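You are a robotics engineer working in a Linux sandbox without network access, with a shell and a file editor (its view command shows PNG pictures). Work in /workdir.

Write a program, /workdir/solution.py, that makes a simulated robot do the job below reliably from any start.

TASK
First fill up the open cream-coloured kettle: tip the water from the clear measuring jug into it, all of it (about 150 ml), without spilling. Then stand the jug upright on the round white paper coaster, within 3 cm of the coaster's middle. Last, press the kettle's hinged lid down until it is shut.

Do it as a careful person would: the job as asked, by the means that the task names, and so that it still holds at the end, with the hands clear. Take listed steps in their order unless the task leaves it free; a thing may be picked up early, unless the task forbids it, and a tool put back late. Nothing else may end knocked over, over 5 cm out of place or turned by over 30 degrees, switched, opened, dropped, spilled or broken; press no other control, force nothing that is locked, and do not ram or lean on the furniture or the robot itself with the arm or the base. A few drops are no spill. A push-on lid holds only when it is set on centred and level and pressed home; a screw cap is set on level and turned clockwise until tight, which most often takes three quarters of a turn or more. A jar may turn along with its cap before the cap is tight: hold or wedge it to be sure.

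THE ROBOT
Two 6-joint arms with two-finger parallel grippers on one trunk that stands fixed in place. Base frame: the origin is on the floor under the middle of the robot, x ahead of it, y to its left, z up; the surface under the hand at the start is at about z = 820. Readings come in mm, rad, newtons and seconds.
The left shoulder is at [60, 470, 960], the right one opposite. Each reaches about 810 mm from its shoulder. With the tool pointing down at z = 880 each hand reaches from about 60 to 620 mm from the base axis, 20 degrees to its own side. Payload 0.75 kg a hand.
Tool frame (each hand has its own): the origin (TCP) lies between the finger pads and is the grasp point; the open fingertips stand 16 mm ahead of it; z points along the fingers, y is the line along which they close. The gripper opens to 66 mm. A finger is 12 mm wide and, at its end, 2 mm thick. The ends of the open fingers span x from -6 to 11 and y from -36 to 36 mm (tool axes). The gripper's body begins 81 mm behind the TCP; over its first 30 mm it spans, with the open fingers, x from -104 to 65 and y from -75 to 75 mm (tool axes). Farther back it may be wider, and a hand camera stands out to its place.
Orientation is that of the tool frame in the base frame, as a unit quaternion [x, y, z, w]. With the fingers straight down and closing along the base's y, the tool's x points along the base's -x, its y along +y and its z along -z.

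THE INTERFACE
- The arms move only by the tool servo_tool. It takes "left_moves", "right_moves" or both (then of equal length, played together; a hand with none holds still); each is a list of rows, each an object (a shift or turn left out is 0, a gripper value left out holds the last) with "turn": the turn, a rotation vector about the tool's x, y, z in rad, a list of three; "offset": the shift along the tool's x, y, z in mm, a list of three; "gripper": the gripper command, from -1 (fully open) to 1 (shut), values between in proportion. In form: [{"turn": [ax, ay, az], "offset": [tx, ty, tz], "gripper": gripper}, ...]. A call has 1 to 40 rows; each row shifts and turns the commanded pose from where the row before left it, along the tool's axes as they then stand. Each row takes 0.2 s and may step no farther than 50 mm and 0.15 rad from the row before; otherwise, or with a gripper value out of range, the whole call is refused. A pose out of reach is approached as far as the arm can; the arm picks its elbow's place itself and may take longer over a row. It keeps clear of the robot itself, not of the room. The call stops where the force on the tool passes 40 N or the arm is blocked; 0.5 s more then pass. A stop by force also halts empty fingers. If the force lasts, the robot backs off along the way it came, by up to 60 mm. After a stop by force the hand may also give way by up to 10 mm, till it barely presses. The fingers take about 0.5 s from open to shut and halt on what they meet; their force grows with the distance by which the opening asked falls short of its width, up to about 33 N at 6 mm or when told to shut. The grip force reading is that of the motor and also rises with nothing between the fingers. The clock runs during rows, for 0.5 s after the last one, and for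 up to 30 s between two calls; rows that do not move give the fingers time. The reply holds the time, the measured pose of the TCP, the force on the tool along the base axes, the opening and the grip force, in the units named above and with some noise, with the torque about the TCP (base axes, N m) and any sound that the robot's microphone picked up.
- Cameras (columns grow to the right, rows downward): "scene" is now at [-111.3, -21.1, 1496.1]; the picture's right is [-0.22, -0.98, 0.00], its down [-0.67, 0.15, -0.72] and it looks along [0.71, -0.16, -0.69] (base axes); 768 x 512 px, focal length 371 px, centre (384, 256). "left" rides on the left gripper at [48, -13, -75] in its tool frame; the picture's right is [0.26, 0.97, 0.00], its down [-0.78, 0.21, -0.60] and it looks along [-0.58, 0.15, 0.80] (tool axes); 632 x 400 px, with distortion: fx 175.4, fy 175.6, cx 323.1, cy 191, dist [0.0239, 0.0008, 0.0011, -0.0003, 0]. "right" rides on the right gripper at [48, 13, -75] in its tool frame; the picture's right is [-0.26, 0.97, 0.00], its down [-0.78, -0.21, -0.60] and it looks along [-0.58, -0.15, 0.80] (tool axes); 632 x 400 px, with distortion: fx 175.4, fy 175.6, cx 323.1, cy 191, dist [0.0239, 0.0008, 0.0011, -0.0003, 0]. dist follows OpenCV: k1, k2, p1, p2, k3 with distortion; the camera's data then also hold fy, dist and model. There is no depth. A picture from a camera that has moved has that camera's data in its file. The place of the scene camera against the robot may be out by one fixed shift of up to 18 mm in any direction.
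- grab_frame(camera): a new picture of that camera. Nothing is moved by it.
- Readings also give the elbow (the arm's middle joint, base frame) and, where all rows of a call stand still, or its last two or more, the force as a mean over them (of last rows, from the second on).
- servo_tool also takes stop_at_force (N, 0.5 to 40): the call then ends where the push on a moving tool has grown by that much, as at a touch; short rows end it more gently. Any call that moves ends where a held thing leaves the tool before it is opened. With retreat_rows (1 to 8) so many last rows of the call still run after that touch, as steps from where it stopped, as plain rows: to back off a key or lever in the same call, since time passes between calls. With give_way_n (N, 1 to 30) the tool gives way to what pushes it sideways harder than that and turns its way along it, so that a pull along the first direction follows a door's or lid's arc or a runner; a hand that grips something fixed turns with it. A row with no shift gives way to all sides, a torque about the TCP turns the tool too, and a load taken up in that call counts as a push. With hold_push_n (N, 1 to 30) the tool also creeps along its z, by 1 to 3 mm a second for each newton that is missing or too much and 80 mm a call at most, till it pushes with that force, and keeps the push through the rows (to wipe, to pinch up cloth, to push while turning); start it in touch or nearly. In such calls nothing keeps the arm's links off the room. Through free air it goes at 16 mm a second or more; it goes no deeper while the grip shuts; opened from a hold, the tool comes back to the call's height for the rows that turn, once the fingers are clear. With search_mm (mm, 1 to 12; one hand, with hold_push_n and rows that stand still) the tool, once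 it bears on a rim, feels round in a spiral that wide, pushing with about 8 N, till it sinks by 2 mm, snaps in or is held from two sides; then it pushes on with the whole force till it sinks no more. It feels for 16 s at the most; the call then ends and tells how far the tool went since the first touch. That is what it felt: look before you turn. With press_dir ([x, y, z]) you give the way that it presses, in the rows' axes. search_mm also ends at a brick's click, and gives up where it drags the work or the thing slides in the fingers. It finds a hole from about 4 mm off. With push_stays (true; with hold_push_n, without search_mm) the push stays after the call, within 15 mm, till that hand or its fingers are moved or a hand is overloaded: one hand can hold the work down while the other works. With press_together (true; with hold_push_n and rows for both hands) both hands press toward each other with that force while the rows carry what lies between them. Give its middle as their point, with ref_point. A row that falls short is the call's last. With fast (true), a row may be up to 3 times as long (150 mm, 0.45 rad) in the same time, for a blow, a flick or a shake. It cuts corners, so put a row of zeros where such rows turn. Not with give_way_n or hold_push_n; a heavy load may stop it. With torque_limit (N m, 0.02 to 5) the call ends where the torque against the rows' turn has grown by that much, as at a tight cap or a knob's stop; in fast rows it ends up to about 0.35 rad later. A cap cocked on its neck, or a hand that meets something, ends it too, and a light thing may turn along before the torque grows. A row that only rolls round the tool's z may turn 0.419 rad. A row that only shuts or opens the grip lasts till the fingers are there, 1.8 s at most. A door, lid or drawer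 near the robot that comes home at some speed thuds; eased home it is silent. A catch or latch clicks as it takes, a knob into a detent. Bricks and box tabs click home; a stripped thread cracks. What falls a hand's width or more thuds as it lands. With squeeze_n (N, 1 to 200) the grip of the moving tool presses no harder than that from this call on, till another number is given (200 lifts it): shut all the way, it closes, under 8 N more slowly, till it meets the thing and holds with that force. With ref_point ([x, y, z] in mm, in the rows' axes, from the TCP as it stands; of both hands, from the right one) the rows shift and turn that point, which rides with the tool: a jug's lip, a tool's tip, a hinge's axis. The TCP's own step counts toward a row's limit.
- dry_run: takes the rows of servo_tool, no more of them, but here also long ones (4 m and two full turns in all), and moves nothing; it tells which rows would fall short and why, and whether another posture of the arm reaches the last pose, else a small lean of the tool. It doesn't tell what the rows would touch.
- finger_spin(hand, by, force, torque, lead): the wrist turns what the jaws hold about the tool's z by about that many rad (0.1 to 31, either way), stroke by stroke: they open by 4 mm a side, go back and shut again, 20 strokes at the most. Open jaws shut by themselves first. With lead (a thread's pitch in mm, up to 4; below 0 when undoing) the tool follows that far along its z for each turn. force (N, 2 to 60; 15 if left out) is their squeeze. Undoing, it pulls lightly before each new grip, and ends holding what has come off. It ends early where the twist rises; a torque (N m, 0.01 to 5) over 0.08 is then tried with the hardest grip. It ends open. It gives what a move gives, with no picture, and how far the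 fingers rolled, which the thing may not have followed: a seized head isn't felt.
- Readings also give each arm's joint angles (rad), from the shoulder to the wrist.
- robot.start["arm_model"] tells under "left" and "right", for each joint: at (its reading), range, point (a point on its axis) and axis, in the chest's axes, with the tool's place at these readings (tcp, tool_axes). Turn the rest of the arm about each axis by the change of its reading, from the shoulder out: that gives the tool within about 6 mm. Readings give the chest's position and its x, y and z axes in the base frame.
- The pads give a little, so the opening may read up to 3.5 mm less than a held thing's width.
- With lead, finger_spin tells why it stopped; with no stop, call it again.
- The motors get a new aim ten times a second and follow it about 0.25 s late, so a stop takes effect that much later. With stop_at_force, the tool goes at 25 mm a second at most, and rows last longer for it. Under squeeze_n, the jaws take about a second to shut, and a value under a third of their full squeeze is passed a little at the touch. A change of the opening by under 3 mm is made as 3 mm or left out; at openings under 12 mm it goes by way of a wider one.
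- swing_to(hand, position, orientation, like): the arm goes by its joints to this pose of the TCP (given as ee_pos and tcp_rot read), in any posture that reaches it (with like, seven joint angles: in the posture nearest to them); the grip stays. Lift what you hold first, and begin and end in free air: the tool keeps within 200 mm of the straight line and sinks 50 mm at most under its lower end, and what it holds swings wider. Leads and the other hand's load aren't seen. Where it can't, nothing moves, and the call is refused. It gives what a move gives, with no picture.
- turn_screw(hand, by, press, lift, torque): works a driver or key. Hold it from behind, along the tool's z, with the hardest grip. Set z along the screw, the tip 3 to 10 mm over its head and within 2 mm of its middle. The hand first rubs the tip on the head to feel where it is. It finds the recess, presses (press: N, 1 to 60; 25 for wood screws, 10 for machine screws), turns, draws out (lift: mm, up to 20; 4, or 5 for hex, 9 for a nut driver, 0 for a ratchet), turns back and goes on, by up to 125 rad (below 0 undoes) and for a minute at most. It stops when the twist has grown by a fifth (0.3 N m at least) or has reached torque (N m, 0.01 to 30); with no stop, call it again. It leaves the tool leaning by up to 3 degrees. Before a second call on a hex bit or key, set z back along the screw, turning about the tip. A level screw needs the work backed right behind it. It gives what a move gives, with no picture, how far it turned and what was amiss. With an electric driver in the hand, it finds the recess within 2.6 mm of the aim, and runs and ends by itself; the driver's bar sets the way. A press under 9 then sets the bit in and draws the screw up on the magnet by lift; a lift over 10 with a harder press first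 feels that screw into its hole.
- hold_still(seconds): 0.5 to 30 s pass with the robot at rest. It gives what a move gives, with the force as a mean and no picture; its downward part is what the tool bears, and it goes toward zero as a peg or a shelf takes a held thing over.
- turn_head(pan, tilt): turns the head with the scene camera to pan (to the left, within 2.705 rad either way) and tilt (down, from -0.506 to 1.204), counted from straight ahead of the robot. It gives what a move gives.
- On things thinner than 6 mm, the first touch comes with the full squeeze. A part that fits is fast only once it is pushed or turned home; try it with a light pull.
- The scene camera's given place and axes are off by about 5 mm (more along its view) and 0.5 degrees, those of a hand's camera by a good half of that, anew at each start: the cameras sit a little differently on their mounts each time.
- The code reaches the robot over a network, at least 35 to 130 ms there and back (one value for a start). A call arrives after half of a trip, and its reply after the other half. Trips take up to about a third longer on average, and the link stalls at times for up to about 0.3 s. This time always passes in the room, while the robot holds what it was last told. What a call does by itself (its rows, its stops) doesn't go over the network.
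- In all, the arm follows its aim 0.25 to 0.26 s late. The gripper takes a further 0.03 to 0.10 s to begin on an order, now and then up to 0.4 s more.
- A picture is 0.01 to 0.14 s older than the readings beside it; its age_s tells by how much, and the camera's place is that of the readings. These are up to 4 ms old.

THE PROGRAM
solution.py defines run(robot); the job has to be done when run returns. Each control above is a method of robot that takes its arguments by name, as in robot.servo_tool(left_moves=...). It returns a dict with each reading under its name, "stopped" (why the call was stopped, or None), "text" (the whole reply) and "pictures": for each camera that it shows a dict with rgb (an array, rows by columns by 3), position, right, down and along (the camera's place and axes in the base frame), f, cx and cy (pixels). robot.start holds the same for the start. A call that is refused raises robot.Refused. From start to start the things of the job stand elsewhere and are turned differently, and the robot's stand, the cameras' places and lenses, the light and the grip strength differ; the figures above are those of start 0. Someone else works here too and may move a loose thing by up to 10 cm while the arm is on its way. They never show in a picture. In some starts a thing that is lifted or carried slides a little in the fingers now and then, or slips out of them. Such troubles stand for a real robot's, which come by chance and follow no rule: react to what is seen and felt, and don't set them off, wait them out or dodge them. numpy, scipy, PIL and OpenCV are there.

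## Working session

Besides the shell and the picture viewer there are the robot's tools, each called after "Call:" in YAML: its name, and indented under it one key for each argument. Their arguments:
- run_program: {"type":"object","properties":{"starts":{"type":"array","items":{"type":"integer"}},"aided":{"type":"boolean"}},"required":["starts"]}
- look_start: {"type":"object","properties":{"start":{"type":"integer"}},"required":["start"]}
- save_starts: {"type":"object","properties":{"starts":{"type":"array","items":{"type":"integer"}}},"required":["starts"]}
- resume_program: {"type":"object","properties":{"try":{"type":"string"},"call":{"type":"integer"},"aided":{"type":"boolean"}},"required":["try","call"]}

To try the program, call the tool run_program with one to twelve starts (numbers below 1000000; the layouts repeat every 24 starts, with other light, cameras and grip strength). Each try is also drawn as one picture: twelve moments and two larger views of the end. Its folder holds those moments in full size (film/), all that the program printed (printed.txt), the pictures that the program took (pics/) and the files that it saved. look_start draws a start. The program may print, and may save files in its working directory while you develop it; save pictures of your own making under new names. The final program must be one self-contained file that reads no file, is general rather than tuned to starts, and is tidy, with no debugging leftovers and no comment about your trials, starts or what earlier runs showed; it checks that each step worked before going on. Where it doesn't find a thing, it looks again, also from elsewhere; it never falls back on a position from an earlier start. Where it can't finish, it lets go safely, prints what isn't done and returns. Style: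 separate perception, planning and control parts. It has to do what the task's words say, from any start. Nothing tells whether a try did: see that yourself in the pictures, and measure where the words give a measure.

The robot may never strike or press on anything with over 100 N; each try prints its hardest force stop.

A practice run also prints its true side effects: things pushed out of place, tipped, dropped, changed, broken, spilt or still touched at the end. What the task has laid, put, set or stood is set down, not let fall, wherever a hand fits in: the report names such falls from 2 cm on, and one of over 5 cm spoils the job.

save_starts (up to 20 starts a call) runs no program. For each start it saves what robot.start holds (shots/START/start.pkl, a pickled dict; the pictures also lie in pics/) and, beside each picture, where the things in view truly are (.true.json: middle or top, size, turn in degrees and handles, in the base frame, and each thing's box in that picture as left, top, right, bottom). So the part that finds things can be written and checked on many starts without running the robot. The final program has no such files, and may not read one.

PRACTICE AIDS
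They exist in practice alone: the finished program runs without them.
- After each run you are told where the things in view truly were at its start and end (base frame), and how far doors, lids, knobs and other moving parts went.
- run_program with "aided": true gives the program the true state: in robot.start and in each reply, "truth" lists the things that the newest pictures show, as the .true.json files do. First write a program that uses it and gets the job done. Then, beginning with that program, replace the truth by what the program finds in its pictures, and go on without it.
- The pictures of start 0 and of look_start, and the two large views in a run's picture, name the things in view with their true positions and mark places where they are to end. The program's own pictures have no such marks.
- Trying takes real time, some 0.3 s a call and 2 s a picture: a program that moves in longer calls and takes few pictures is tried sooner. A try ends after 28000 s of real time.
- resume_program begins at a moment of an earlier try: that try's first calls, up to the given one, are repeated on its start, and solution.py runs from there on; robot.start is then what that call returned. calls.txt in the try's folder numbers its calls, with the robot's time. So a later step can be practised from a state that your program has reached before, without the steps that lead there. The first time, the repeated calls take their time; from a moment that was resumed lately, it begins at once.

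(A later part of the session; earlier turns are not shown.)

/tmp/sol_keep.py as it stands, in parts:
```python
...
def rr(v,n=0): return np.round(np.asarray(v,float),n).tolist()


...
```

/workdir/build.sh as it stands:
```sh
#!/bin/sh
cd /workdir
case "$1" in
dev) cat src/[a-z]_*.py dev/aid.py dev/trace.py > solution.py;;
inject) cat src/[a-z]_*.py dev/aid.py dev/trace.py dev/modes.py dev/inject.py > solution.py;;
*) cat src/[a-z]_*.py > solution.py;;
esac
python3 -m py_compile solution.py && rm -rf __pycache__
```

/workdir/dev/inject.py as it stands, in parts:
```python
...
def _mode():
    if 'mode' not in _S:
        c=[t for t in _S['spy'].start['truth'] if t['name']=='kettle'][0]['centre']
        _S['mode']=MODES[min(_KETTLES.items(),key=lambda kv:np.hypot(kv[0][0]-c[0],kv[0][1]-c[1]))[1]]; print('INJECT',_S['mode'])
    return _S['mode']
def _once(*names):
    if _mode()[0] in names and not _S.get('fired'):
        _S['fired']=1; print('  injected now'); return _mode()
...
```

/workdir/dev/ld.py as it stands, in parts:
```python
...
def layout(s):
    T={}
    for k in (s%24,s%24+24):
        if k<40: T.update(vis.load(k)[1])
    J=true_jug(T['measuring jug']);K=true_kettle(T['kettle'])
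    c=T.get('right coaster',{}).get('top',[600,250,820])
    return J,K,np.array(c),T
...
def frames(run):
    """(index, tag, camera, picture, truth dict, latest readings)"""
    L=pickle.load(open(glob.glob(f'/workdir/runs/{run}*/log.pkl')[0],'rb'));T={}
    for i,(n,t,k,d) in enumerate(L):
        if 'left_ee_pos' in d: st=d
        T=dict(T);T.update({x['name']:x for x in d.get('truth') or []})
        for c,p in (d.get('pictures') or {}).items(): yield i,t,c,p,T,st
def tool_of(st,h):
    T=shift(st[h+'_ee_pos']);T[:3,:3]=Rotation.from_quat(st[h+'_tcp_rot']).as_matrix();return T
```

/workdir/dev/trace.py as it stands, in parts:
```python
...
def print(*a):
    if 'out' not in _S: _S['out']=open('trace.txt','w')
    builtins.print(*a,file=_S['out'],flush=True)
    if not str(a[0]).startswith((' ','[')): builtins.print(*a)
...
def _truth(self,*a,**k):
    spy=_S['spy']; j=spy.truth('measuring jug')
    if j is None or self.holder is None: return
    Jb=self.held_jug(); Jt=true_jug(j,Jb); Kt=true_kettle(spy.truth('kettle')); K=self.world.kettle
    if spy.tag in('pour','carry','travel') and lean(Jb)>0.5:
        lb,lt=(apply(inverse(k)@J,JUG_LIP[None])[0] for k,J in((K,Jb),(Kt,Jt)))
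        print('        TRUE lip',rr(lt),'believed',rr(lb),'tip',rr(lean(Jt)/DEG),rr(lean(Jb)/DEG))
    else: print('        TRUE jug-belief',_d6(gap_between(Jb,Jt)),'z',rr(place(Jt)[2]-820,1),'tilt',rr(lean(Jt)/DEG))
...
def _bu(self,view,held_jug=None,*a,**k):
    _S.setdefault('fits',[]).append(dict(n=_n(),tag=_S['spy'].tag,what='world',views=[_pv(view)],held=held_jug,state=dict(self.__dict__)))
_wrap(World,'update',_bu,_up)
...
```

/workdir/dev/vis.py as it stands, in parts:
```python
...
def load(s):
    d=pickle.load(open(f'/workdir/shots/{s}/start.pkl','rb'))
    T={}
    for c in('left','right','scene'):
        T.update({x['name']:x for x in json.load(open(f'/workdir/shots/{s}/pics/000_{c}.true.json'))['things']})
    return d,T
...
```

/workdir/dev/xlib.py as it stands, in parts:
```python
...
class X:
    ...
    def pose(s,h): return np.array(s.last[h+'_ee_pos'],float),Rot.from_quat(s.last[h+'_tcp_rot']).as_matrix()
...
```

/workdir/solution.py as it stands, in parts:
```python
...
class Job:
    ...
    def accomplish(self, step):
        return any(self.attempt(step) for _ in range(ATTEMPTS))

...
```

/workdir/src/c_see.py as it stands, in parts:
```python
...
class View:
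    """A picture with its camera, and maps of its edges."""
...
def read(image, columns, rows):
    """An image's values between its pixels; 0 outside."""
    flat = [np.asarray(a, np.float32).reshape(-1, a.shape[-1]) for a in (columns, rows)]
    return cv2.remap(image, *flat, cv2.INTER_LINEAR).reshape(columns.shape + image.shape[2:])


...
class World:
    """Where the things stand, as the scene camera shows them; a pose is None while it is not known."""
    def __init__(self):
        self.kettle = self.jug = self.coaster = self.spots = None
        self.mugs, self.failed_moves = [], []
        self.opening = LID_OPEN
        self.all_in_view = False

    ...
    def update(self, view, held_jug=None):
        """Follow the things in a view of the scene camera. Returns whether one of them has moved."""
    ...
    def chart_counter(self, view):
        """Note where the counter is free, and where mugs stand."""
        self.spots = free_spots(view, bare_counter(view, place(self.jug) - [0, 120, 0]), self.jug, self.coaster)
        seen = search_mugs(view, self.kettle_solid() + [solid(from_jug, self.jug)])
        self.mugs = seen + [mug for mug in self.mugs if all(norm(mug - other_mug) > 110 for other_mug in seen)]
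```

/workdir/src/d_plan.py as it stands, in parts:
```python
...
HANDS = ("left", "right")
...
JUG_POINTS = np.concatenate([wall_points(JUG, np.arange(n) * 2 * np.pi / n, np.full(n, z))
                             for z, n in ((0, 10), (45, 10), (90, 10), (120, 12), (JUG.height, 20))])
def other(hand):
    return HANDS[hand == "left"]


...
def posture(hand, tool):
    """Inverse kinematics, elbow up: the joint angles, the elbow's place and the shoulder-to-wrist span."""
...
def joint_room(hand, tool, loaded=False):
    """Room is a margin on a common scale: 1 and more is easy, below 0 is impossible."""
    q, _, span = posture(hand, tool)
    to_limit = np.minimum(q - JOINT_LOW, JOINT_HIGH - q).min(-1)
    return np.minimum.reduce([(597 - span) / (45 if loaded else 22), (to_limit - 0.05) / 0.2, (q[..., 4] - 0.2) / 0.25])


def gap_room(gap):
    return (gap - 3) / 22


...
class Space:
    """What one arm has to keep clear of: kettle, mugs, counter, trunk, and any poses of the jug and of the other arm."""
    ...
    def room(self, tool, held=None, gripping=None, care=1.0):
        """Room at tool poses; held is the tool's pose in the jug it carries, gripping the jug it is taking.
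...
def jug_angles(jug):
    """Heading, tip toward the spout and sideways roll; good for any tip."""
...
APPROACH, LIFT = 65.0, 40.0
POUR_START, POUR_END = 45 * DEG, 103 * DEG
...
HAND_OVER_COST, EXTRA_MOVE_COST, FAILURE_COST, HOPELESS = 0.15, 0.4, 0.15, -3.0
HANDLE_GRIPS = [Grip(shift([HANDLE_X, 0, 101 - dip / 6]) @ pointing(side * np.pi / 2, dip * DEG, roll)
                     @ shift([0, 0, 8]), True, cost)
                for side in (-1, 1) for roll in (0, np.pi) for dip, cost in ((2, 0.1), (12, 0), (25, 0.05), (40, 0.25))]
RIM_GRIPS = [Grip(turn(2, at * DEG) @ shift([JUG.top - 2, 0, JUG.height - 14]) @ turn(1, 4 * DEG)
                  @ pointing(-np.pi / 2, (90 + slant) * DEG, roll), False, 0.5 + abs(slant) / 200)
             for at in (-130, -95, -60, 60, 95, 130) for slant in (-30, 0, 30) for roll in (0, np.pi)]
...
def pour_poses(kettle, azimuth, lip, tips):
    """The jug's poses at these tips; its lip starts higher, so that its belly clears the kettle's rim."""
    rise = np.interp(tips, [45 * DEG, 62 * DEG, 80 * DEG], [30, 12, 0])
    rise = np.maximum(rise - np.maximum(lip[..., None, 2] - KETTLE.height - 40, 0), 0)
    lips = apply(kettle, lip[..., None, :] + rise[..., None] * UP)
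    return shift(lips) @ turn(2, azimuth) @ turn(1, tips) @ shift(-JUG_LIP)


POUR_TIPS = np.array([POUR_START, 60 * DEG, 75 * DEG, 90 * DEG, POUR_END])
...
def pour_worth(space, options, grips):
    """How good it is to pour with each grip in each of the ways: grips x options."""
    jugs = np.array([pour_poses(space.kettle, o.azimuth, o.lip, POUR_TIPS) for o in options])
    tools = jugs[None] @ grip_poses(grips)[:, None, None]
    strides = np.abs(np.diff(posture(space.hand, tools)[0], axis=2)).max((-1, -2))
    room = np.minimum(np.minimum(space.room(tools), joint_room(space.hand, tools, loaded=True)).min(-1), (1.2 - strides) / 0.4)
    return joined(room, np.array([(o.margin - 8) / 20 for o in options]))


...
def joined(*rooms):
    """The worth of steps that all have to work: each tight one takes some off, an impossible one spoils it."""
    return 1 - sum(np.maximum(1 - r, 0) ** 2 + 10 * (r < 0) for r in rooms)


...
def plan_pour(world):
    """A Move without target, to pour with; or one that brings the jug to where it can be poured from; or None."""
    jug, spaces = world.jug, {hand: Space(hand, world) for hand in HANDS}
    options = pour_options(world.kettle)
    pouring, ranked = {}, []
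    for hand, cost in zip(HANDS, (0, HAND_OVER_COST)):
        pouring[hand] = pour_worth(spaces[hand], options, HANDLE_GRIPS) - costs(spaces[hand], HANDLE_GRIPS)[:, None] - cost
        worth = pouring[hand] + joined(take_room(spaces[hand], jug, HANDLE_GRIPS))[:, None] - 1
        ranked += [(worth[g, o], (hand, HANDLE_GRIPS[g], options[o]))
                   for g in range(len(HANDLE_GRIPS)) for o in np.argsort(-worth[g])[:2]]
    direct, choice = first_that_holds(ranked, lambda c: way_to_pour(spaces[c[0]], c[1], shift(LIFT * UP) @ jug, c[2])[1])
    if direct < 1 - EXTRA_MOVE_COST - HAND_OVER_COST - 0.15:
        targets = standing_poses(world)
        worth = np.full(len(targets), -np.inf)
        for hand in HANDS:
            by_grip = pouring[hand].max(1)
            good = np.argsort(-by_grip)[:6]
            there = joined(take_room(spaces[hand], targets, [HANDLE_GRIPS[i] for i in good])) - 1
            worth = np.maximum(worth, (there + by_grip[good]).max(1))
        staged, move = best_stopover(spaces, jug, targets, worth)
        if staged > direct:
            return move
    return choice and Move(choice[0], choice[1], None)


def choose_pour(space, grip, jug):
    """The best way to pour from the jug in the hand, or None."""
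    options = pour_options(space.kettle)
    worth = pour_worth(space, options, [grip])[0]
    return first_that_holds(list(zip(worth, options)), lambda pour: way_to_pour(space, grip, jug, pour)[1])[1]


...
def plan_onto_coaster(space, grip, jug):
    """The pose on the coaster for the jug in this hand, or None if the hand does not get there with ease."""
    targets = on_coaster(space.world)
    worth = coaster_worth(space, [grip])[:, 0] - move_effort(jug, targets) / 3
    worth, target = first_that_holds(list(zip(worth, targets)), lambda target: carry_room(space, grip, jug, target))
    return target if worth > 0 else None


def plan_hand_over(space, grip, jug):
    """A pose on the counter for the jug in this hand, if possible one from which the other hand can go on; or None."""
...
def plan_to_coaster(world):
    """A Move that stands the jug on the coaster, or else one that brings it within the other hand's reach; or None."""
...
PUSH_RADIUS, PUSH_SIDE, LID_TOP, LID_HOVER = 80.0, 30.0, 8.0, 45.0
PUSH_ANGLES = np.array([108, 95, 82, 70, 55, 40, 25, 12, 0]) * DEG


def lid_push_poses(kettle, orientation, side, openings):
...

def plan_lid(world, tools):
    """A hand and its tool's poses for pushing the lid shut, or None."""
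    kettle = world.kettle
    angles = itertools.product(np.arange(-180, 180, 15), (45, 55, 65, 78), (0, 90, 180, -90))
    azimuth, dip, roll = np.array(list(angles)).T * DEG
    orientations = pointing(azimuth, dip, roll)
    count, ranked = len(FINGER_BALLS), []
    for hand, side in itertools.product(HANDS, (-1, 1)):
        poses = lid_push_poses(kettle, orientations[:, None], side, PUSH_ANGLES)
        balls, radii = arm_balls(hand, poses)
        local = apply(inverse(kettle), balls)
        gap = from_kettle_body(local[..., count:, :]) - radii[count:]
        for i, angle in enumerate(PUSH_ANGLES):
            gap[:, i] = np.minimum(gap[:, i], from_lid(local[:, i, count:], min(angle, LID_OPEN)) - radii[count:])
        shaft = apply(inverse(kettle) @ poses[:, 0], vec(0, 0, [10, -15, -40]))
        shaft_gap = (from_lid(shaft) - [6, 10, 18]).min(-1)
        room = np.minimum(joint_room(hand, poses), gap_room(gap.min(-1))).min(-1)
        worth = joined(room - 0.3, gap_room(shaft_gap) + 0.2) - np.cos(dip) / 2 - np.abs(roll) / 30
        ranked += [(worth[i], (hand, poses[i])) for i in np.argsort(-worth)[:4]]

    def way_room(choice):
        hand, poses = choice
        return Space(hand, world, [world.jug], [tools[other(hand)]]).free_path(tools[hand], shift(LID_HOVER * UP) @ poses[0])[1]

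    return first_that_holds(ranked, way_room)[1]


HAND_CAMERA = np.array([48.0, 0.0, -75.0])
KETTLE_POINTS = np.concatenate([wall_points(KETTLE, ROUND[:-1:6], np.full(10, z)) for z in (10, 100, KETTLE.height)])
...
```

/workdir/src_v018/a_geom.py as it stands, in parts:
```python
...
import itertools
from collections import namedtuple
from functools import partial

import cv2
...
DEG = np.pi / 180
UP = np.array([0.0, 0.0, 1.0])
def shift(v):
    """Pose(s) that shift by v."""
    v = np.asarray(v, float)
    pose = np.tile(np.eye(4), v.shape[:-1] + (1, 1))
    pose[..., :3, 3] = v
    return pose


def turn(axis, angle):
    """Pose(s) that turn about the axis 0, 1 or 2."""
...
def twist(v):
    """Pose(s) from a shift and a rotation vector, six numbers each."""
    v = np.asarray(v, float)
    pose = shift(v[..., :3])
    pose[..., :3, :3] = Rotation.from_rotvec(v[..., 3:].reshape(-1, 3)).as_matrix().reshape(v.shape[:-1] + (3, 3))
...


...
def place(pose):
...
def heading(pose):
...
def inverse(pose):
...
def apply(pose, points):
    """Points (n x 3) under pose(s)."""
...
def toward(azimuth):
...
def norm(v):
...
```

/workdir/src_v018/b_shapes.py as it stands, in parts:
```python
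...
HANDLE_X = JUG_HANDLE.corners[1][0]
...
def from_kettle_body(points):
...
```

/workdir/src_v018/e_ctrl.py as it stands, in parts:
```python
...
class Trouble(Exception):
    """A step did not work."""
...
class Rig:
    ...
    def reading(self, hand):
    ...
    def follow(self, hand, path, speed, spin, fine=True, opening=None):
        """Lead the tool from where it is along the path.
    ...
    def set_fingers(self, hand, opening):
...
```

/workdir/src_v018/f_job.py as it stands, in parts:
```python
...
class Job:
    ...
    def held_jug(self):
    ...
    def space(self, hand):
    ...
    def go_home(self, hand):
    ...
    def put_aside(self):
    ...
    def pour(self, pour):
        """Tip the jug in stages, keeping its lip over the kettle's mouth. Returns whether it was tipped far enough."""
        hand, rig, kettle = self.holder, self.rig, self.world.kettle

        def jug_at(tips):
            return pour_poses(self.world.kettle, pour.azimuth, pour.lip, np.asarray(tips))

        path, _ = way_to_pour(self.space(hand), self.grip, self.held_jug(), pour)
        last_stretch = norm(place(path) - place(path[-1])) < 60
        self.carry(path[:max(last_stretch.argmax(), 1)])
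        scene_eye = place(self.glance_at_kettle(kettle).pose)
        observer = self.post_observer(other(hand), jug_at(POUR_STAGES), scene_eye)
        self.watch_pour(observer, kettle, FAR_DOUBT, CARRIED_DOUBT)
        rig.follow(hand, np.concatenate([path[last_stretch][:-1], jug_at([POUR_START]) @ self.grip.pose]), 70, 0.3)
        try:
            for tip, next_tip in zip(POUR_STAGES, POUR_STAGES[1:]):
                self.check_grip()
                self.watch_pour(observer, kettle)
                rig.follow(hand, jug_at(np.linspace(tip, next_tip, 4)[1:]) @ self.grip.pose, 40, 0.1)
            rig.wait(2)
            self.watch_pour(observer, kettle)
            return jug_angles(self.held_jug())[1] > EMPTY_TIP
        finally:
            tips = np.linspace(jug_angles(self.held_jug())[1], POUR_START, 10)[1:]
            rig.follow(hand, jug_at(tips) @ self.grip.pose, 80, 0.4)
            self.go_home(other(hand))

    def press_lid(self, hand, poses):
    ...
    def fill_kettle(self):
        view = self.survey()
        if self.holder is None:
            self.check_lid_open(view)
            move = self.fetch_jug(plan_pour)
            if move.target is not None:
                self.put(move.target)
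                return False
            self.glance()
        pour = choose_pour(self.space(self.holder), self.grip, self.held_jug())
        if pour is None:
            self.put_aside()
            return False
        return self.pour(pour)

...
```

```bash
cd /workdir && python3 - <<'EOF'
def sub(p,a,b):
    s=open(p).read(); assert s.count(a)==1,(p,a,s.count(a)); open(p,'w').write(s.replace(a,b))
sub('src/d_plan.py',"""    room = np.minimum(np.minimum(space.room(tools), joint_room(space.hand, tools, loaded=True)).min(-1), (1.2 - strides) / 0.4)
    return joined(room, np.array([(o.margin - 8) / 20 for o in options]))
""","""    room = np.minimum(space.room(tools), joint_room(space.hand, tools, loaded=True)).min(-1)
    return joined(np.minimum(room, (1.2 - strides) / 0.4), np.array([(o.margin - 10) / 18 for o in options]))
""")
sub('src/d_plan.py',"""    for hand, cost in zip(HANDS, (0, HAND_OVER_COST)):
        pouring[hand]""","""    for hand, cost in zip(HANDS, (0, HAND_OVER_COST)):
        cost += EXTRA_MOVE_COST * world.failed_pours.count(hand)
        pouring[hand]""")
sub('src/c_see.py',"self.mugs, self.failed_moves = [], []","self.mugs, self.failed_moves, self.failed_pours = [], [], []")
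sub('src/f_job.py',"""        if pour is None:
            self.put_aside()
""","""        if pour is None:
            self.world.failed_pours.append(self.holder)
            self.put_aside()
""")
sub('src/f_job.py',"""            tips = np.linspace(jug_angles(self.held_jug())[1], POUR_START, 10)[1:]
            rig.follow(hand, jug_at(tips) @ self.grip.pose, 80, 0.4)
            self.go_home(other(hand))
""","""            self.tip_back(jug_at)
            self.go_home(other(hand))

    def tip_back(self, jug_at):
        \"\"\"Tip the jug back with its lip over the kettle's mouth, so that it does not leave there brimming.\"\"\"
        for _ in range(3):
            tips = np.linspace(jug_angles(self.held_jug())[1], POUR_START, 10)[1:]
            with suppress(Trouble):
                self.rig.follow(self.holder, jug_at(tips) @ self.grip.pose, 80, 0.4)
                return
""")
sub('src/a_geom.py',"from collections import namedtuple\n","from collections import namedtuple\nfrom contextlib import suppress\n")
sub('dev/trace.py',"spy.tag in('pour','carry','travel')","spy.tag in('pour','carry','travel','post_observer')")
sub('dev/trace.py',"state=dict(self.__dict__)","state={k:v for k,v in self.__dict__.items() if k!='failed_moves'}")
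EOF
cd dev; OMP_NUM_THREADS=1 python3 feas.py 0 1 2 3 4 5 6 7 8 9 10 11 > o0.txt & OMP_NUM_THREADS=1 python3 feas.py 12 13 14 15 16 17 18 19 20 21 22 23 > o1.txt; wait; cut -d'|' -f2-4 o0.txt o1.txt | cat -n | cut -c1-190
```

```text
     1	 pour right g1 take 1.0 w0.78 m21 route 2.2 sp 550,562 | down ([369.0, 166.0], 105) | left g1 ([661.0, 220.0], 90) take [1.2 1.2] sp 467,537 
     2	 pour right g1 take 1.1 w1.00 m29 route 1.5 sp 464,441 | down ([474.0, 32.0], 75) | left g1 ([721.0, 200.0], 40) take [1.2 1.2] sp 522,504 
     3	 pour left g1 take 1.2 w0.97 m29 route 1.4 sp 388,560 | coaster ([489.0, 222.0], 0) 1.2 sp 341 | lid right 3.5
     4	 pour left g1 take 1.2 w0.75 m19 route 1.3 sp 379,553 | coaster ([587.0, 271.0], 20) 1.2 sp 379 | lid right 3.4
     5	 pour right g1 take 1.2 w1.00 m29 route 1.5 sp 505,496 | down ([359.0, 119.0], 90) | left g1 ([662.0, 168.0], 80) take [1.2 1.2] sp 457,539 
     6	 STAGE left g1 ([402.0, 90.0], 91)->([362.0, 90.0], 0) sp 502,283 | pour right g10 take 0.7 w0.95 m24 route 1.5 sp 440,453 | down ([402.0, 90.0], -45) 
     7	 pour left g1 take 0.4 w0.95 m24 route 1.6 sp 410,545 | coaster ([602.0, 330.0], 30) 1.2 sp 368 | lid right 3.5
     8	 pour right g1 take 1.2 w0.75 m19 route 2.4 sp 421,550 | down ([331.0, 39.0], 60) | left g1 ([577.0, 192.0], 70) take [1.2 1.2] sp 422,431 
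     9	 STAGE left g1 ([347.0, 133.0], 91)->([347.0, 133.0], 0) sp 444,244 | pour right g11 take 0.7 w0.87 m24 route 1.7 sp 501,554 | down ([347.0, 133.0], -30) 
    10	 no coaster | pour left g1 take 1.2 w0.89 m24 route 1.4 sp 419,563 | coaster ([566.0, 258.0], 10) 1.1 sp 384 
    11	 no coaster | pour right g0 take 1.2 w0.75 m19 route 2.2 sp 515,546 | down ([425.0, 109.0], 90) 
    12	 pour left g1 take 1.1 w0.37 m29 route 0.6 sp 501,581 | coaster ([558.0, 151.0], 10) 1.2 sp 402 | lid right 4.2
    13	 STAGE left g1 ([468.0, 137.0], 91)->([468.0, 137.0], 0) sp 483,347 | pour right g9 take 1.2 w1.00 m29 route 1.3 sp 524,489 | down ([428.0, 97.0], -45) 
    14	 no coaster | STAGE left g1 ([471.0, 223.0], 91)->([431.0, 183.0], 105) sp 411,475 | pour right g1 take 0.6 w1.00 m31 route 2.0 sp 557,543 
    15	 STAGE left g37 ([508.0, 91.0], 91)->([428.0, 131.0], 165) sp 550,537 | pour left g9 take 1.2 w0.77 m29 route 0.9 sp 537,573 | coaster ([654.0, 217.0], -80) 1.2 sp 437 
    16	 pour left g0 take 1.2 w0.73 m19 route 0.9 sp 355,552 | coaster ([613.0, 348.0], 20) 1.2 sp 401 | lid right 3.9
    17	 pour right g1 take 1.2 w1.00 m29 route 1.8 sp 529,517 | down ([300.0, 153.0], 90) | left g1 ([621.0, 266.0], 40) take [1.2 1.2] sp 412,388 
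    18	 pour left g1 take 1.2 w0.82 m21 route 1.4 sp 401,557 | coaster ([496.0, 172.0], 0) 1.2 sp 359 | lid right 3.7
    19	 no coaster | STAGE left g36 ([437.0, 152.0], 91)->([437.0, 152.0], 75) sp 464,462 | pour left g1 take 1.0 w0.75 m19 route 1.6 sp 397,544 
    20	 no coaster | STAGE left g1 ([498.0, 215.0], 93)->([338.0, 175.0], 105) sp 438,449 | pour right g1 take 1.2 w0.98 m26 route 1.3 sp 520,506 
    21	 pour left g1 take 1.2 w0.91 m29 route 1.1 sp 386,555 | coaster ([598.0, 340.0], 50) 0.9 sp 343 | lid right 4.1
    22	 pour right g1 take 1.0 w1.00 m31 route 1.3 sp 548,514 | down ([497.0, 115.0], 90) | left g1 ([633.0, 284.0], 90) take [1.2 1.2] sp 512,475 
    23	 pour right g1 take 0.9 w1.00 m31 route 1.6 sp 509,510 | down ([281.0, 135.0], 105) | left g1 ([490.0, 196.0], 90) take [1.2 1.2] sp 477,439 
    24	 no coaster | pour right g1 take 0.8 w1.00 m29 route 1.8 sp 540,442 | down ([407.0, 146.0], 90) 
```

```bash
cd /workdir/dev && cat > mc.py <<'EOF'
from ld import *
def gi(g): return [i for i,x in enumerate(HANDLE_GRIPS+RIM_GRIPS) if x is g][0]
def sp(h,J,g): return int(posture(h,J@g.pose)[2].max())
def ds(J): return (place(J)[:2].round().astype(int).tolist(),round(heading(J)/DEG))
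for n in range(int(sys.argv[1]),int(sys.argv[2]),2):
  s=n%24;rng=np.random.default_rng(n)
  st=vis.load(s)[0];out=[];v=View(st["pictures"]["scene"]);w=World();w.update(v);w.chart_counter(v)
  if w.coaster is None: w.coaster=shift(layout(s)[2])
  what=('jug','kettle','coaster')[n//24%3]
  for _ in range(100):
    P=shift(rng.uniform(50,100)*toward(rng.uniform(0,6.3)))@getattr(w,what)@turn(2,rng.uniform(-20,20)*DEG*(what!='coaster'))
    J,K,C=[P if what==k else getattr(w,k) for k in('jug','kettle','coaster')]
    pts=apply(J,np.concatenate([JUG_POINTS,[(HANDLE_X,0,40)]]))
    if from_kettle_body(apply(inverse(K),pts)).min()>15 and norm(place(J)-place(C))>100 and norm(place(K)-place(C))>140 and all(norm(m-place(P))>120 for m in w.mugs) and place(P)[0]>230: break
  if what=='jug': w.spots=np.concatenate([place(P)[None],w.spots])
  if what=='kettle': pass
  if what=='coaster': w.spots=np.concatenate([w.spots[:1],w.spots[1:][norm(w.spots[1:]-place(P))>120]])
  setattr(w,what,P);out.append(f'{what} {ds(P)}')
  def noisy(g): return g._replace(pose=twist(rng.normal(size=6)*[1,1,1,1*DEG,1*DEG,1*DEG])@g.pose@twist(rng.normal(size=6)*[2,1,2,2*DEG,2*DEG,2*DEG]))
  def landed(T): return shift(rng.normal(size=3)*[4,4,0])@T@turn(2,rng.normal()*3*DEG)
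  try:
    for a in range(8):
        p=plan_pour(w)
        if p is None: raise Exception('no plan')
        if p.target is not None:
            out.append(f'STAGE {p.hand} g{gi(p.grip)} {ds(p.target)}');w.jug=landed(p.target);continue
        h,g=p.hand,noisy(p.grip);S=Space(h,w);JL=shift(LIFT*UP)@w.jug;po=choose_pour(S,g,JL)
        if po is None:
            w.failed_pours.append(h);out.append('NOPOUR '+h);w.jug=landed(plan_hand_over(S,g,JL));continue
        break
    else: raise Exception('LOOP')
    PP=pour_poses(w.kettle,po.azimuth,po.lip,POUR_TIPS);P0=PP[0]
    out.append(f'pour {h} g{gi(p.grip)} m{po.margin:.0f} sp {sp(h,w.jug,g)},{sp(h,PP,g)}')
    tg=plan_onto_coaster(S,g,P0)
    if tg is None:
        w.jug=landed(plan_hand_over(S,g,P0));out.append('down')
        for a in range(6):
            m=plan_to_coaster(w)
            if m is None: raise Exception('no way to coaster')
            out.append(f'{m.hand} g{gi(m.grip)} sp {sp(m.hand,w.jug,m.grip)},{sp(m.hand,m.target,m.grip)}');w.jug=landed(m.target)
            if norm(place(m.target)-place(w.coaster))<5: break
        else: raise Exception('LOOP2')
    else: out.append(f'coaster sp {sp(h,tg,g)}');w.jug=tg
    c=plan_lid(w,{h:tool_of(st,h) for h in HANDS});out.append('lid '+c[0])
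  except Exception as e: out.append('FAIL '+repr(e))
  print(n,s,' | '.join(out),flush=True)
EOF
OMP_NUM_THREADS=1 python3 mc.py 0 144 > o0.txt & OMP_NUM_THREADS=1 python3 mc.py 1 144 > o1.txt; wait; cat o0.txt o1.txt | wc -l; cat o0.txt o1.txt | sort -n | grep -E "FAIL|NOPOUR|STAGE.*STAGE|m1[0-5] |sp [0-9]+,5[89]" | cut -c1-250
```

```text
144
31 7 kettle ([578, -140], -170) | pour right g1 m17 sp 417,557 | down | left g1 sp 524,496 | FAIL TypeError("'NoneType' object is not subscriptable")
59 11 coaster ([585, 214], 0) | pour left g1 m31 sp 491,588 | coaster sp 378 | lid right
60 12 coaster ([812, 218], 0) | STAGE left g1 ([468, 137], 0) | pour right g9 m31 sp 524,464 | down | left g9 sp 468,583 | lid right
83 11 jug ([352, 83], 96) | pour left g1 m31 sp 499,587 | coaster sp 412 | lid right
84 12 jug ([539, 87], 101) | pour right g1 m11 sp 528,563 | down | left g10 sp 558,539 | lid right
116 20 kettle ([397, -152], -176) | pour left g1 m31 sp 379,590 | coaster sp 345 | lid right
131 11 coaster ([492, 101], 0) | pour left g1 m29 sp 508,580 | coaster sp 358 | lid right
```

```bash
cd /workdir/dev && cat > r3.py <<'EOF'
from ld import *
import inspect
src=open('/workdir/src/d_plan.py').read()
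i=src.index('def plan_lid(');j=src.index('HAND_CAMERA =')
exec(src[i:j].replace('def plan_lid(','def plan_lid2(').replace('(45, 55, 65, 78)','(25, 35, 45, 55, 65, 78)'))
def d(c,w): 
    if c is None: return None
    z=c[1][0][:3,2];return c[0],round(np.arctan2(z[1],z[0])/DEG),round(np.arcsin(-z[2])/DEG),int(posture(c[0],c[1])[2].max())
for s in range(int(sys.argv[1]),24,2):
    st=vis.load(s)[0];J,K,c,T=layout(s);w=World();w.jug=shift(c);out=[]
    for dx,dy in((0,0),(70,70),(100,0)):
        w.kettle=shift([dx,dy,0])@K;tools={h:tool_of(st,h) for h in HANDS}
        a,b=d(plan_lid(w,tools),w),d(plan_lid2(w,tools),w);out.append(str(a) if a==b else f'{a}=>{b}')
    print(s,rr(place(K)[:2]),round(heading(K)/DEG),*out,flush=True)
EOF
OMP_NUM_THREADS=1 python3 r3.py 0 > o0.txt & OMP_NUM_THREADS=1 python3 r3.py 1 > o1.txt; wait; cat o0.txt o1.txt | sort -n | tr -d "'"
```

```text
0 [444.0, -153.0] -169 (right, 75, 45, 549) None=>(right, 75, 25, 579) (right, 45, 45, 587)=>(right, 60, 35, 576)
1 [497.0, -257.0] -76 (right, 30, 78, 559) (right, 30, 55, 556) (right, 30, 55, 541)=>(right, 15, 55, 547)
2 [347.0, -92.0] -161 (right, 75, 65, 569) (left, -75, 45, 566)=>(left, -60, 45, 549) (right, 75, 45, 578)=>(right, 90, 25, 565)
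3 [367.0, -43.0] 108 (right, 90, 78, 566)=>(right, 45, 78, 560) (right, 75, 55, 564)=>(right, 30, 55, 567) (right, 30, 65, 568)=>(right, 60, 65, 567)
4 [384.0, -167.0] -136 (right, 75, 65, 565) (left, -45, 45, 581)=>(left, -45, 35, 546) (right, 0, 45, 578)=>(right, -15, 25, 568)
5 [376.0, -133.0] 116 (right, 120, 78, 539)=>(right, 90, 78, 523) (right, 75, 65, 554) (right, 30, 78, 571)
6 [352.0, -56.0] 133 (right, 105, 78, 566) (right, 75, 55, 558)=>(right, 60, 55, 546) (right, 30, 65, 560)=>(right, 60, 65, 565)
7 [485.0, -172.0] -177 (right, 75, 45, 572) None=>(right, 60, 25, 567) None=>(right, 60, 25, 577)
8 [455.0, -93.0] 75 (right, 60, 65, 566) (right, 75, 45, 567) (right, 30, 55, 562)
9 [322.0, -94.0] 130 (right, 120, 78, 535)=>(right, 135, 78, 544) (right, 90, 65, 562) (right, 60, 78, 568)
10 [462.0, -148.0] 180 (right, 60, 55, 563) None=>(right, 60, 25, 552) None=>(right, 60, 25, 559)
11 [275.0, -187.0] 175 (right, 120, 78, 517)=>(right, 135, 78, 526) (right, 60, 78, 564) (right, 90, 78, 567)
12 [522.0, -213.0] 131 (right, 60, 65, 568) (right, 45, 45, 558)=>(right, 30, 45, 547) (right, 30, 45, 556)
13 [477.0, -96.0] -82 (right, 30, 55, 572) (left, -45, 45, 588)=>(left, -30, 35, 565) (right, 45, 45, 584)=>(right, 15, 25, 548)
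14 [368.0, -132.0] 65 (right, 120, 78, 559) (right, 45, 65, 565) (right, 45, 78, 571)
15 [358.0, -101.0] 120 (right, 120, 78, 546)=>(right, 135, 78, 555) (right, 75, 65, 562) (right, 90, 65, 564)
16 [420.0, -108.0] -83 (right, 45, 65, 567) (left, -60, 45, 564)=>(left, -45, 45, 564) (right, 15, 45, 569)
17 [376.0, -51.0] 124 (right, 30, 78, 562) (right, 30, 55, 564) (right, 45, 65, 570)
18 [343.0, -87.0] 119 (right, 120, 78, 544)=>(right, 135, 78, 553) (right, 75, 65, 559) (right, 45, 78, 574)
19 [477.0, -101.0] -49 (right, 30, 65, 558) (right, 45, 45, 560) (right, 45, 55, 573)
20 [356.0, -115.0] 165 (right, 75, 78, 565)=>(right, 60, 78, 560) (right, 60, 55, 561) (right, 60, 55, 554)
21 [397.0, -193.0] -135 (right, 0, 65, 570) None=>(left, -60, 35, 571) (right, 0, 45, 567)=>(right, -15, 35, 575)
22 [395.0, -147.0] -105 (right, 15, 65, 569) (left, -60, 45, 569) (right, 15, 45, 553)=>(right, 0, 35, 554)
23 [400.0, -158.0] -71 (right, 30, 78, 559) (right, 30, 55, 561) (right, 30, 65, 564)
```

```bash
cd /workdir && python3 - <<'EOF'
def sub(p,a,b):
    s=open(p).read(); assert s.count(a)==1,(p,a,s.count(a)); open(p,'w').write(s.replace(a,b))
sub('src/d_plan.py',"PUSH_ANGLES = np.array([108, 95, 82, 70, 55, 40, 25, 12, 0]) * DEG\n","""PUSH_ANGLES = np.array([108, 95, 82, 70, 55, 40, 25, 12, 0]) * DEG
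PUSH_DIPS = (25, 35, 45, 55, 65, 78)        # of the fingers, in degrees; the flat ones are for a kettle that stands far off
""")
sub('src/d_plan.py',"(45, 55, 65, 78), (0, 90, 180, -90))","PUSH_DIPS, (0, 90, 180, -90))")
sub('src/d_plan.py',"""        worth = joined(room - 0.3, gap_room(shaft_gap) + 0.2) - np.cos(dip) / 2 - np.abs(roll) / 30
""","""        worth = (joined(room - 0.3, gap_room(shaft_gap) + 0.2)
                 - np.cos(dip) / 2 - np.maximum(45 * DEG - dip, 0) - np.abs(roll) / 30)
""")
EOF
./build.sh dev && cat >> solution.py <<'EOF'
PUSH_DIPS=(25,)
def _run(robot):
    job=Job(robot); print('lid', job.accomplish(job.shut_lid))
EOF
```

```text
(no output)
```

Call:
run_program:
  starts: [2400,2407,2410,2421,2413,2412]
  aided: true

```text
start 2400: the program ran to its end; ended at 33 s after 15 calls; force stops 0; side effects: none; picture: runs/019_start2400/film.png
truly, at the start (base frame, mm): measuring jug middle [370.0, 144.0, 892.0], turned -90.0 degrees; kettle middle [475.0, -147.0, 918.0], turned 11.0 degrees; right coaster top [661.0, 212.0, 820.0], turned -172.0 degrees; kettle lid middle [496.0, -143.0, 1076.0], turned to 81.8 degrees (shut 0.0, open 82.0); make-up mirror arm middle [532.0, 632.0, 1380.0], turned to 60.0 degrees (shut 0.0, open 60.0); cleaning cloth middle [447.0, 348.0, 823.0], its own corners [[337.0, 463.0, 823.0], [331.0, 245.0, 823.0], [551.0, 238.0, 823.0], [557.0, 456.0, 823.0]], 100% lying open; mirror cloth middle [447.0, 608.0, 823.0], its own corners [[337.0, 723.0, 823.0], [330.0, 506.0, 823.0], [550.0, 498.0, 823.0], [557.0, 715.0, 823.0]], 100% lying open; mug middle [630.0, 440.0, 867.0], turned -20.0 degrees
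truly, at the end (base frame, mm): measuring jug middle [370.0, 144.0, 892.0], turned -90.0 degrees; kettle middle [475.0, -147.0, 918.0], turned 11.0 degrees; right coaster top [661.0, 212.0, 820.0], turned -172.0 degrees; kettle lid middle [447.0, -152.0, 1019.0], turned to -0.0 degrees (shut 0.0, open 82.0); make-up mirror arm middle [532.0, 632.0, 1380.0], turned to 60.0 degrees (shut 0.0, open 60.0); cleaning cloth middle [447.0, 348.0, 823.0], its own corners [[337.0, 463.0, 823.0], [331.0, 245.0, 823.0], [551.0, 238.0, 823.0], [557.0, 456.0, 823.0]], 100% lying open; mirror cloth middle [447.0, 608.0, 823.0], its own corners [[337.0, 723.0, 823.0], [330.0, 506.0, 823.0], [550.0, 498.0, 823.0], [557.0, 715.0, 823.0]], 100% lying open; mug middle [630.0, 440.0, 867.0], turned -20.0 degrees
truly, parts that move: kettle lid turns from 0 (shut) to 82 (open) degrees: 81.8 at the start, -0 to 81.8 on the way, -0 at the end; make-up mirror arm turns from 0 (shut) to 60 (open) degrees: 60 at the start, 60 to 60 on the way, 60 at the end; hair dryer switch slides from 0 (shut) to 16 (open) mm: -0 at the start, -0 to -0 on the way, -0 at the end; kettle switch turns from 0 (shut) to 14 (open) degrees: 0 at the start, 0 to 0 on the way, 0 at the end; make-up mirror turns from 0 (shut) to 35 (open) degrees: -0 at the start, -0 to -0 on the way, -0 at the end; small spray bottle trigger turns from 0 (shut) to 20 (open) degrees: -0 at the start, -0 to -0 on the way, -0 at the end
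lid True

start 2407: the program ran to its end; ended at 33 s after 16 calls; force stops 0; side effects: none; picture: runs/019_start2407/film.png
truly, at the start (base frame, mm): measuring jug middle [325.0, 31.0, 892.0], turned -90.0 degrees; kettle middle [516.0, -170.0, 918.0], turned 3.0 degrees; right coaster top [571.0, 193.0, 820.0], turned 81.0 degrees; kettle lid middle [538.0, -169.0, 1076.0], turned to 81.8 degrees (shut 0.0, open 82.0); mirror cloth middle [397.0, 558.0, 823.0], its own corners [[287.0, 673.0, 823.0], [280.0, 456.0, 823.0], [500.0, 448.0, 823.0], [507.0, 665.0, 823.0]], 100% lying open; cleaning cloth middle [397.0, 298.0, 823.0], its own corners [[287.0, 413.0, 823.0], [281.0, 195.0, 823.0], [501.0, 188.0, 823.0], [507.0, 406.0, 823.0]], 100% lying open; mug middle [580.0, 390.0, 867.0], turned -20.0 degrees
truly, at the end (base frame, mm): measuring jug middle [325.0, 31.0, 892.0], turned -90.0 degrees; kettle middle [516.0, -170.0, 918.0], turned 3.0 degrees; right coaster top [571.0, 193.0, 820.0], turned 81.0 degrees; kettle lid middle [488.0, -171.0, 1019.0], turned to -0.0 degrees (shut 0.0, open 82.0); mirror cloth middle [397.0, 558.0, 823.0], its own corners [[287.0, 673.0, 823.0], [280.0, 456.0, 823.0], [500.0, 448.0, 823.0], [507.0, 665.0, 823.0]], 100% lying open; cleaning cloth middle [397.0, 298.0, 823.0], its own corners [[287.0, 413.0, 823.0], [281.0, 195.0, 823.0], [501.0, 188.0, 823.0], [507.0, 406.0, 823.0]], 100% lying open; mug middle [580.0, 390.0, 867.0], turned -20.0 degrees
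truly, parts that move: kettle lid turns from 0 (shut) to 82 (open) degrees: 81.8 at the start, -0 to 81.8 on the way, -0 at the end; hair dryer switch slides from 0 (shut) to 16 (open) mm: -0 at the start, -0 to -0 on the way, -0 at the end; kettle switch turns from 0 (shut) to 14 (open) degrees: 0 at the start, 0 to 0 on the way, 0 at the end; make-up mirror arm turns from 0 (shut) to 60 (open) degrees: 60 at the start, 60 to 60 on the way, 60 at the end; make-up mirror turns from 0 (shut) to 35 (open) degrees: -0 at the start, -0 to -0 on the way, -0 at the end; small spray bottle trigger turns from 0 (shut) to 20 (open) degrees: -0 at the start, -0 to -0 on the way, -0 at the end
lid True

start 2410: the program ran to its end; ended at 34 s after 16 calls; force stops 0; side effects: none; picture: runs/019_start2410/film.png
truly, at the start (base frame, mm): measuring jug middle [407.0, 104.0, 892.0], turned -90.0 degrees; kettle middle [493.0, -148.0, 918.0], turned 0.0 degrees; right coaster top [562.0, 176.0, 820.0], turned 109.0 degrees; kettle lid middle [515.0, -147.0, 1076.0], turned to 81.8 degrees (shut 0.0, open 82.0); make-up mirror arm middle [532.0, 632.0, 1380.0], turned to 60.0 degrees (shut 0.0, open 60.0); cleaning cloth middle [447.0, 348.0, 823.0], its own corners [[337.0, 463.0, 823.0], [331.0, 245.0, 823.0], [551.0, 238.0, 823.0], [557.0, 456.0, 823.0]], 100% lying open; mirror cloth middle [447.0, 608.0, 823.0], its own corners [[337.0, 723.0, 823.0], [330.0, 506.0, 823.0], [550.0, 498.0, 823.0], [557.0, 715.0, 823.0]], 100% lying open; mug middle [630.0, 440.0, 867.0], turned -20.0 degrees; kettle switch middle [518.0, -244.0, 842.0], turned to 0.0 degrees (shut 0.0, open 14.0); make-up mirror middle [583.0, 602.0, 1480.0], turned to -0.0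 degrees (shut 0.0, open 35.0)
truly, at the end (base frame, mm): measuring jug middle [407.0, 104.0, 892.0], turned -90.0 degrees; kettle middle [493.0, -148.0, 918.0], turned 0.0 degrees; kettle lid middle [465.0, -147.0, 1019.0], turned to -0.0 degrees (shut 0.0, open 82.0); make-up mirror arm middle [532.0, 632.0, 1380.0], turned to 60.0 degrees (shut 0.0, open 60.0); cleaning cloth middle [447.0, 348.0, 823.0], its own corners [[337.0, 463.0, 823.0], [331.0, 245.0, 823.0], [551.0, 238.0, 823.0], [557.0, 456.0, 823.0]], 100% lying open; mirror cloth middle [447.0, 608.0, 823.0], its own corners [[337.0, 723.0, 823.0], [330.0, 506.0, 823.0], [550.0, 498.0, 823.0], [557.0, 715.0, 823.0]], 100% lying open; mug middle [630.0, 440.0, 867.0], turned -20.0 degrees; kettle switch middle [518.0, -244.0, 842.0], turned to 0.0 degrees (shut 0.0, open 14.0); make-up mirror middle [583.0, 602.0, 1480.0], turned to -0.0 degrees (shut 0.0, open 35.0)
truly, parts that move: kettle lid turns from 0 (shut) to 82 (open) degrees: 81.8 at the start, -0 to 81.8 on the way, -0 at the end; make-up mirror arm turns from 0 (shut) to 60 (open) degrees: 60 at the start, 60 to 60 on the way, 60 at the end; kettle switch turns from 0 (shut) to 14 (open) degrees: 0 at the start, 0 to 0 on the way, 0 at the end; make-up mirror turns from 0 (shut) to 35 (open) degrees: -0 at the start, -0 to -0 on the way, -0 at the end; hair dryer switch slides from 0 (shut) to 16 (open) mm: -0 at the start, -0 to -0 on the way, -0 at the end; small spray bottle trigger turns from 0 (shut) to 20 (open) degrees: -0 at the start, -0 to -0 on the way, -0 at the end
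lid True

start 2421: the program ran to its end; ended at 31 s after 12 calls; force stops 0; side effects: none; picture: runs/019_start2421/film.png
truly, at the start (base frame, mm): measuring jug middle [490.0, 100.0, 892.0], turned -90.0 degrees; kettle middle [419.0, -171.0, 918.0], turned 45.0 degrees; right coaster top [625.0, 280.0, 820.0], turned -20.0 degrees; kettle lid middle [434.0, -155.0, 1076.0], turned to 81.8 degrees (shut 0.0, open 82.0); cleaning cloth middle [397.0, 348.0, 823.0], its own corners [[287.0, 463.0, 823.0], [281.0, 245.0, 823.0], [501.0, 238.0, 823.0], [507.0, 456.0, 823.0]], 100% lying open; mirror cloth middle [397.0, 608.0, 823.0], its own corners [[287.0, 723.0, 823.0], [280.0, 506.0, 823.0], [500.0, 498.0, 823.0], [507.0, 715.0, 823.0]], 100% lying open; mug middle [580.0, 440.0, 867.0], turned -20.0 degrees
truly, at the end (base frame, mm): measuring jug middle [490.0, 100.0, 892.0], turned -90.0 degrees; kettle middle [419.0, -171.0, 918.0], turned 45.0 degrees; right coaster top [625.0, 280.0, 820.0], turned -20.0 degrees; kettle lid middle [399.0, -190.0, 1019.0], turned to -0.0 degrees (shut 0.0, open 82.0); cleaning cloth middle [397.0, 348.0, 823.0], its own corners [[287.0, 463.0, 823.0], [281.0, 245.0, 823.0], [501.0, 238.0, 823.0], [507.0, 456.0, 823.0]], 100% lying open; mirror cloth middle [397.0, 608.0, 823.0], its own corners [[287.0, 723.0, 823.0], [280.0, 506.0, 823.0], [500.0, 498.0, 823.0], [507.0, 715.0, 823.0]], 100% lying open; mug middle [580.0, 440.0, 867.0], turned -20.0 degrees; kettle switch middle [505.0, -221.0, 842.0], turned to 0.0 degrees (shut 0.0, open 14.0)
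truly, parts that move: kettle lid turns from 0 (shut) to 82 (open) degrees: 81.8 at the start, -0 to 81.8 on the way, -0 at the end; kettle switch turns from 0 (shut) to 14 (open) degrees: 0 at the start, 0 to 0 on the way, 0 at the end
lid True

start 2413: the program ran to its end; ended at 37 s after 16 calls; force stops 0; side effects: none; picture: runs/019_start2413/film.png
truly, at the start (base frame, mm): measuring jug middle [447.0, 196.0, 892.0], turned -90.0 degrees; kettle middle [473.0, -65.0, 918.0], turned 98.0 degrees; right coaster top [611.0, 250.0, 820.0], turned -111.0 degrees; kettle lid middle [469.0, -43.0, 1076.0], turned to 81.8 degrees (shut 0.0, open 82.0); cleaning cloth middle [497.0, 448.0, 823.0], its own corners [[387.0, 563.0, 823.0], [381.0, 345.0, 823.0], [601.0, 338.0, 823.0], [607.0, 556.0, 823.0]], 100% lying open
truly, at the end (base frame, mm): measuring jug middle [447.0, 196.0, 892.0], turned -90.0 degrees; kettle middle [473.0, -65.0, 918.0], turned 98.0 degrees; right coaster top [611.0, 250.0, 820.0], turned -111.0 degrees; kettle lid middle [476.0, -93.0, 1019.0], turned to -0.0 degrees (shut 0.0, open 82.0); cleaning cloth middle [497.0, 448.0, 823.0], its own corners [[387.0, 563.0, 823.0], [381.0, 345.0, 823.0], [601.0, 338.0, 823.0], [607.0, 556.0, 823.0]], 100% lying open
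truly, parts that move: kettle lid turns from 0 (shut) to 82 (open) degrees: 81.8 at the start, -0 to 81.8 on the way, -0 at the end; kettle switch turns from 0 (shut) to 14 (open) degrees: 0 at the start, 0 to 0 on the way, 0 at the end
lid True

start 2412: the program ran to its end; ended at 29 s after 15 calls; force stops 0; side effects: none; picture: runs/019_start2412/film.png
truly, at the start (base frame, mm): measuring jug middle [452.0, 130.0, 892.0], turned -90.0 degrees; kettle middle [543.0, -237.0, 918.0], turned -49.0 degrees; right coaster top [735.0, 217.0, 820.0], turned 141.0 degrees; kettle lid middle [557.0, -253.0, 1076.0], turned to 81.8 degrees (shut 0.0, open 82.0); make-up mirror arm middle [582.0, 632.0, 1380.0], turned to 60.0 degrees (shut 0.0, open 60.0); kettle switch middle [486.0, -318.0, 842.0], turned to 0.0 degrees (shut 0.0, open 14.0); cleaning cloth middle [497.0, 348.0, 823.0], its own corners [[387.0, 463.0, 823.0], [381.0, 245.0, 823.0], [601.0, 238.0, 823.0], [607.0, 456.0, 823.0]], 100% lying open; mirror cloth middle [497.0, 608.0, 823.0], its own corners [[387.0, 723.0, 823.0], [380.0, 506.0, 823.0], [600.0, 498.0, 823.0], [607.0, 715.0, 823.0]], 100% lying open
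truly, at the end (base frame, mm): measuring jug middle [452.0, 130.0, 892.0], turned -90.0 degrees; kettle middle [543.0, -237.0, 918.0], turned -49.0 degrees; right coaster top [735.0, 217.0, 820.0], turned 141.0 degrees; kettle lid middle [525.0, -215.0, 1019.0], turned to -0.0 degrees (shut 0.0, open 82.0); kettle switch middle [486.0, -318.0, 842.0], turned to 0.0 degrees (shut 0.0, open 14.0); make-up mirror arm middle [582.0, 632.0, 1380.0], turned to 60.0 degrees (shut 0.0, open 60.0); cleaning cloth middle [497.0, 348.0, 823.0], its own corners [[387.0, 463.0, 823.0], [381.0, 245.0, 823.0], [601.0, 238.0, 823.0], [607.0, 456.0, 823.0]], 100% lying open; mirror cloth middle [497.0, 608.0, 823.0], its own corners [[387.0, 723.0, 823.0], [380.0, 506.0, 823.0], [600.0, 498.0, 823.0], [607.0, 715.0, 823.0]], 100% lying open
truly, parts that move: kettle lid turns from 0 (shut) to 82 (open) degrees: 81.8 at the start, -0 to 81.8 on the way, -0 at the end; make-up mirror arm turns from 0 (shut) to 60 (open) degrees: 60 at the start, 60 to 60 on the way, 60 at the end; kettle switch turns from 0 (shut) to 14 (open) degrees: 0 at the start, 0 to 0 on the way, 0 at the end; hair dryer switch slides from 0 (shut) to 16 (open) mm: -0 at the start, -0 to -0 on the way, -0 at the end
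lid True
```

```bash
cd /workdir && cat > dev/modes.py <<'EOF'
import collections
MODES=collections.defaultdict(lambda:('none',),{0:('jug',60,70,15),2:('jug',90,-20,-20),20:('pourstop',3),10:('pourstop',4),18:('nopour',),16:('jug',-40,-80,10)})
EOF
cat >> dev/inject.py <<'EOF'
_wp=Job.watch_pour
def _wp2(self,*a):
    _S['wp']=_S.get('wp',0)+1
    if _mode()[0]=='pourstop' and _S['wp']==_mode()[1]+2 and _once('pourstop'):
        self.rig.aim[self.holder]=self.rig.reading(self.holder); self.rig.set_fingers(self.holder,0)
        raise Trouble('stopped: pretend')
    _wp(self,*a)
Job.watch_pour=_wp2
_cp=choose_pour
def choose_pour(*a): return None if _once('nopour') else _cp(*a)
EOF
./build.sh inject
```

```text
(no output)
```

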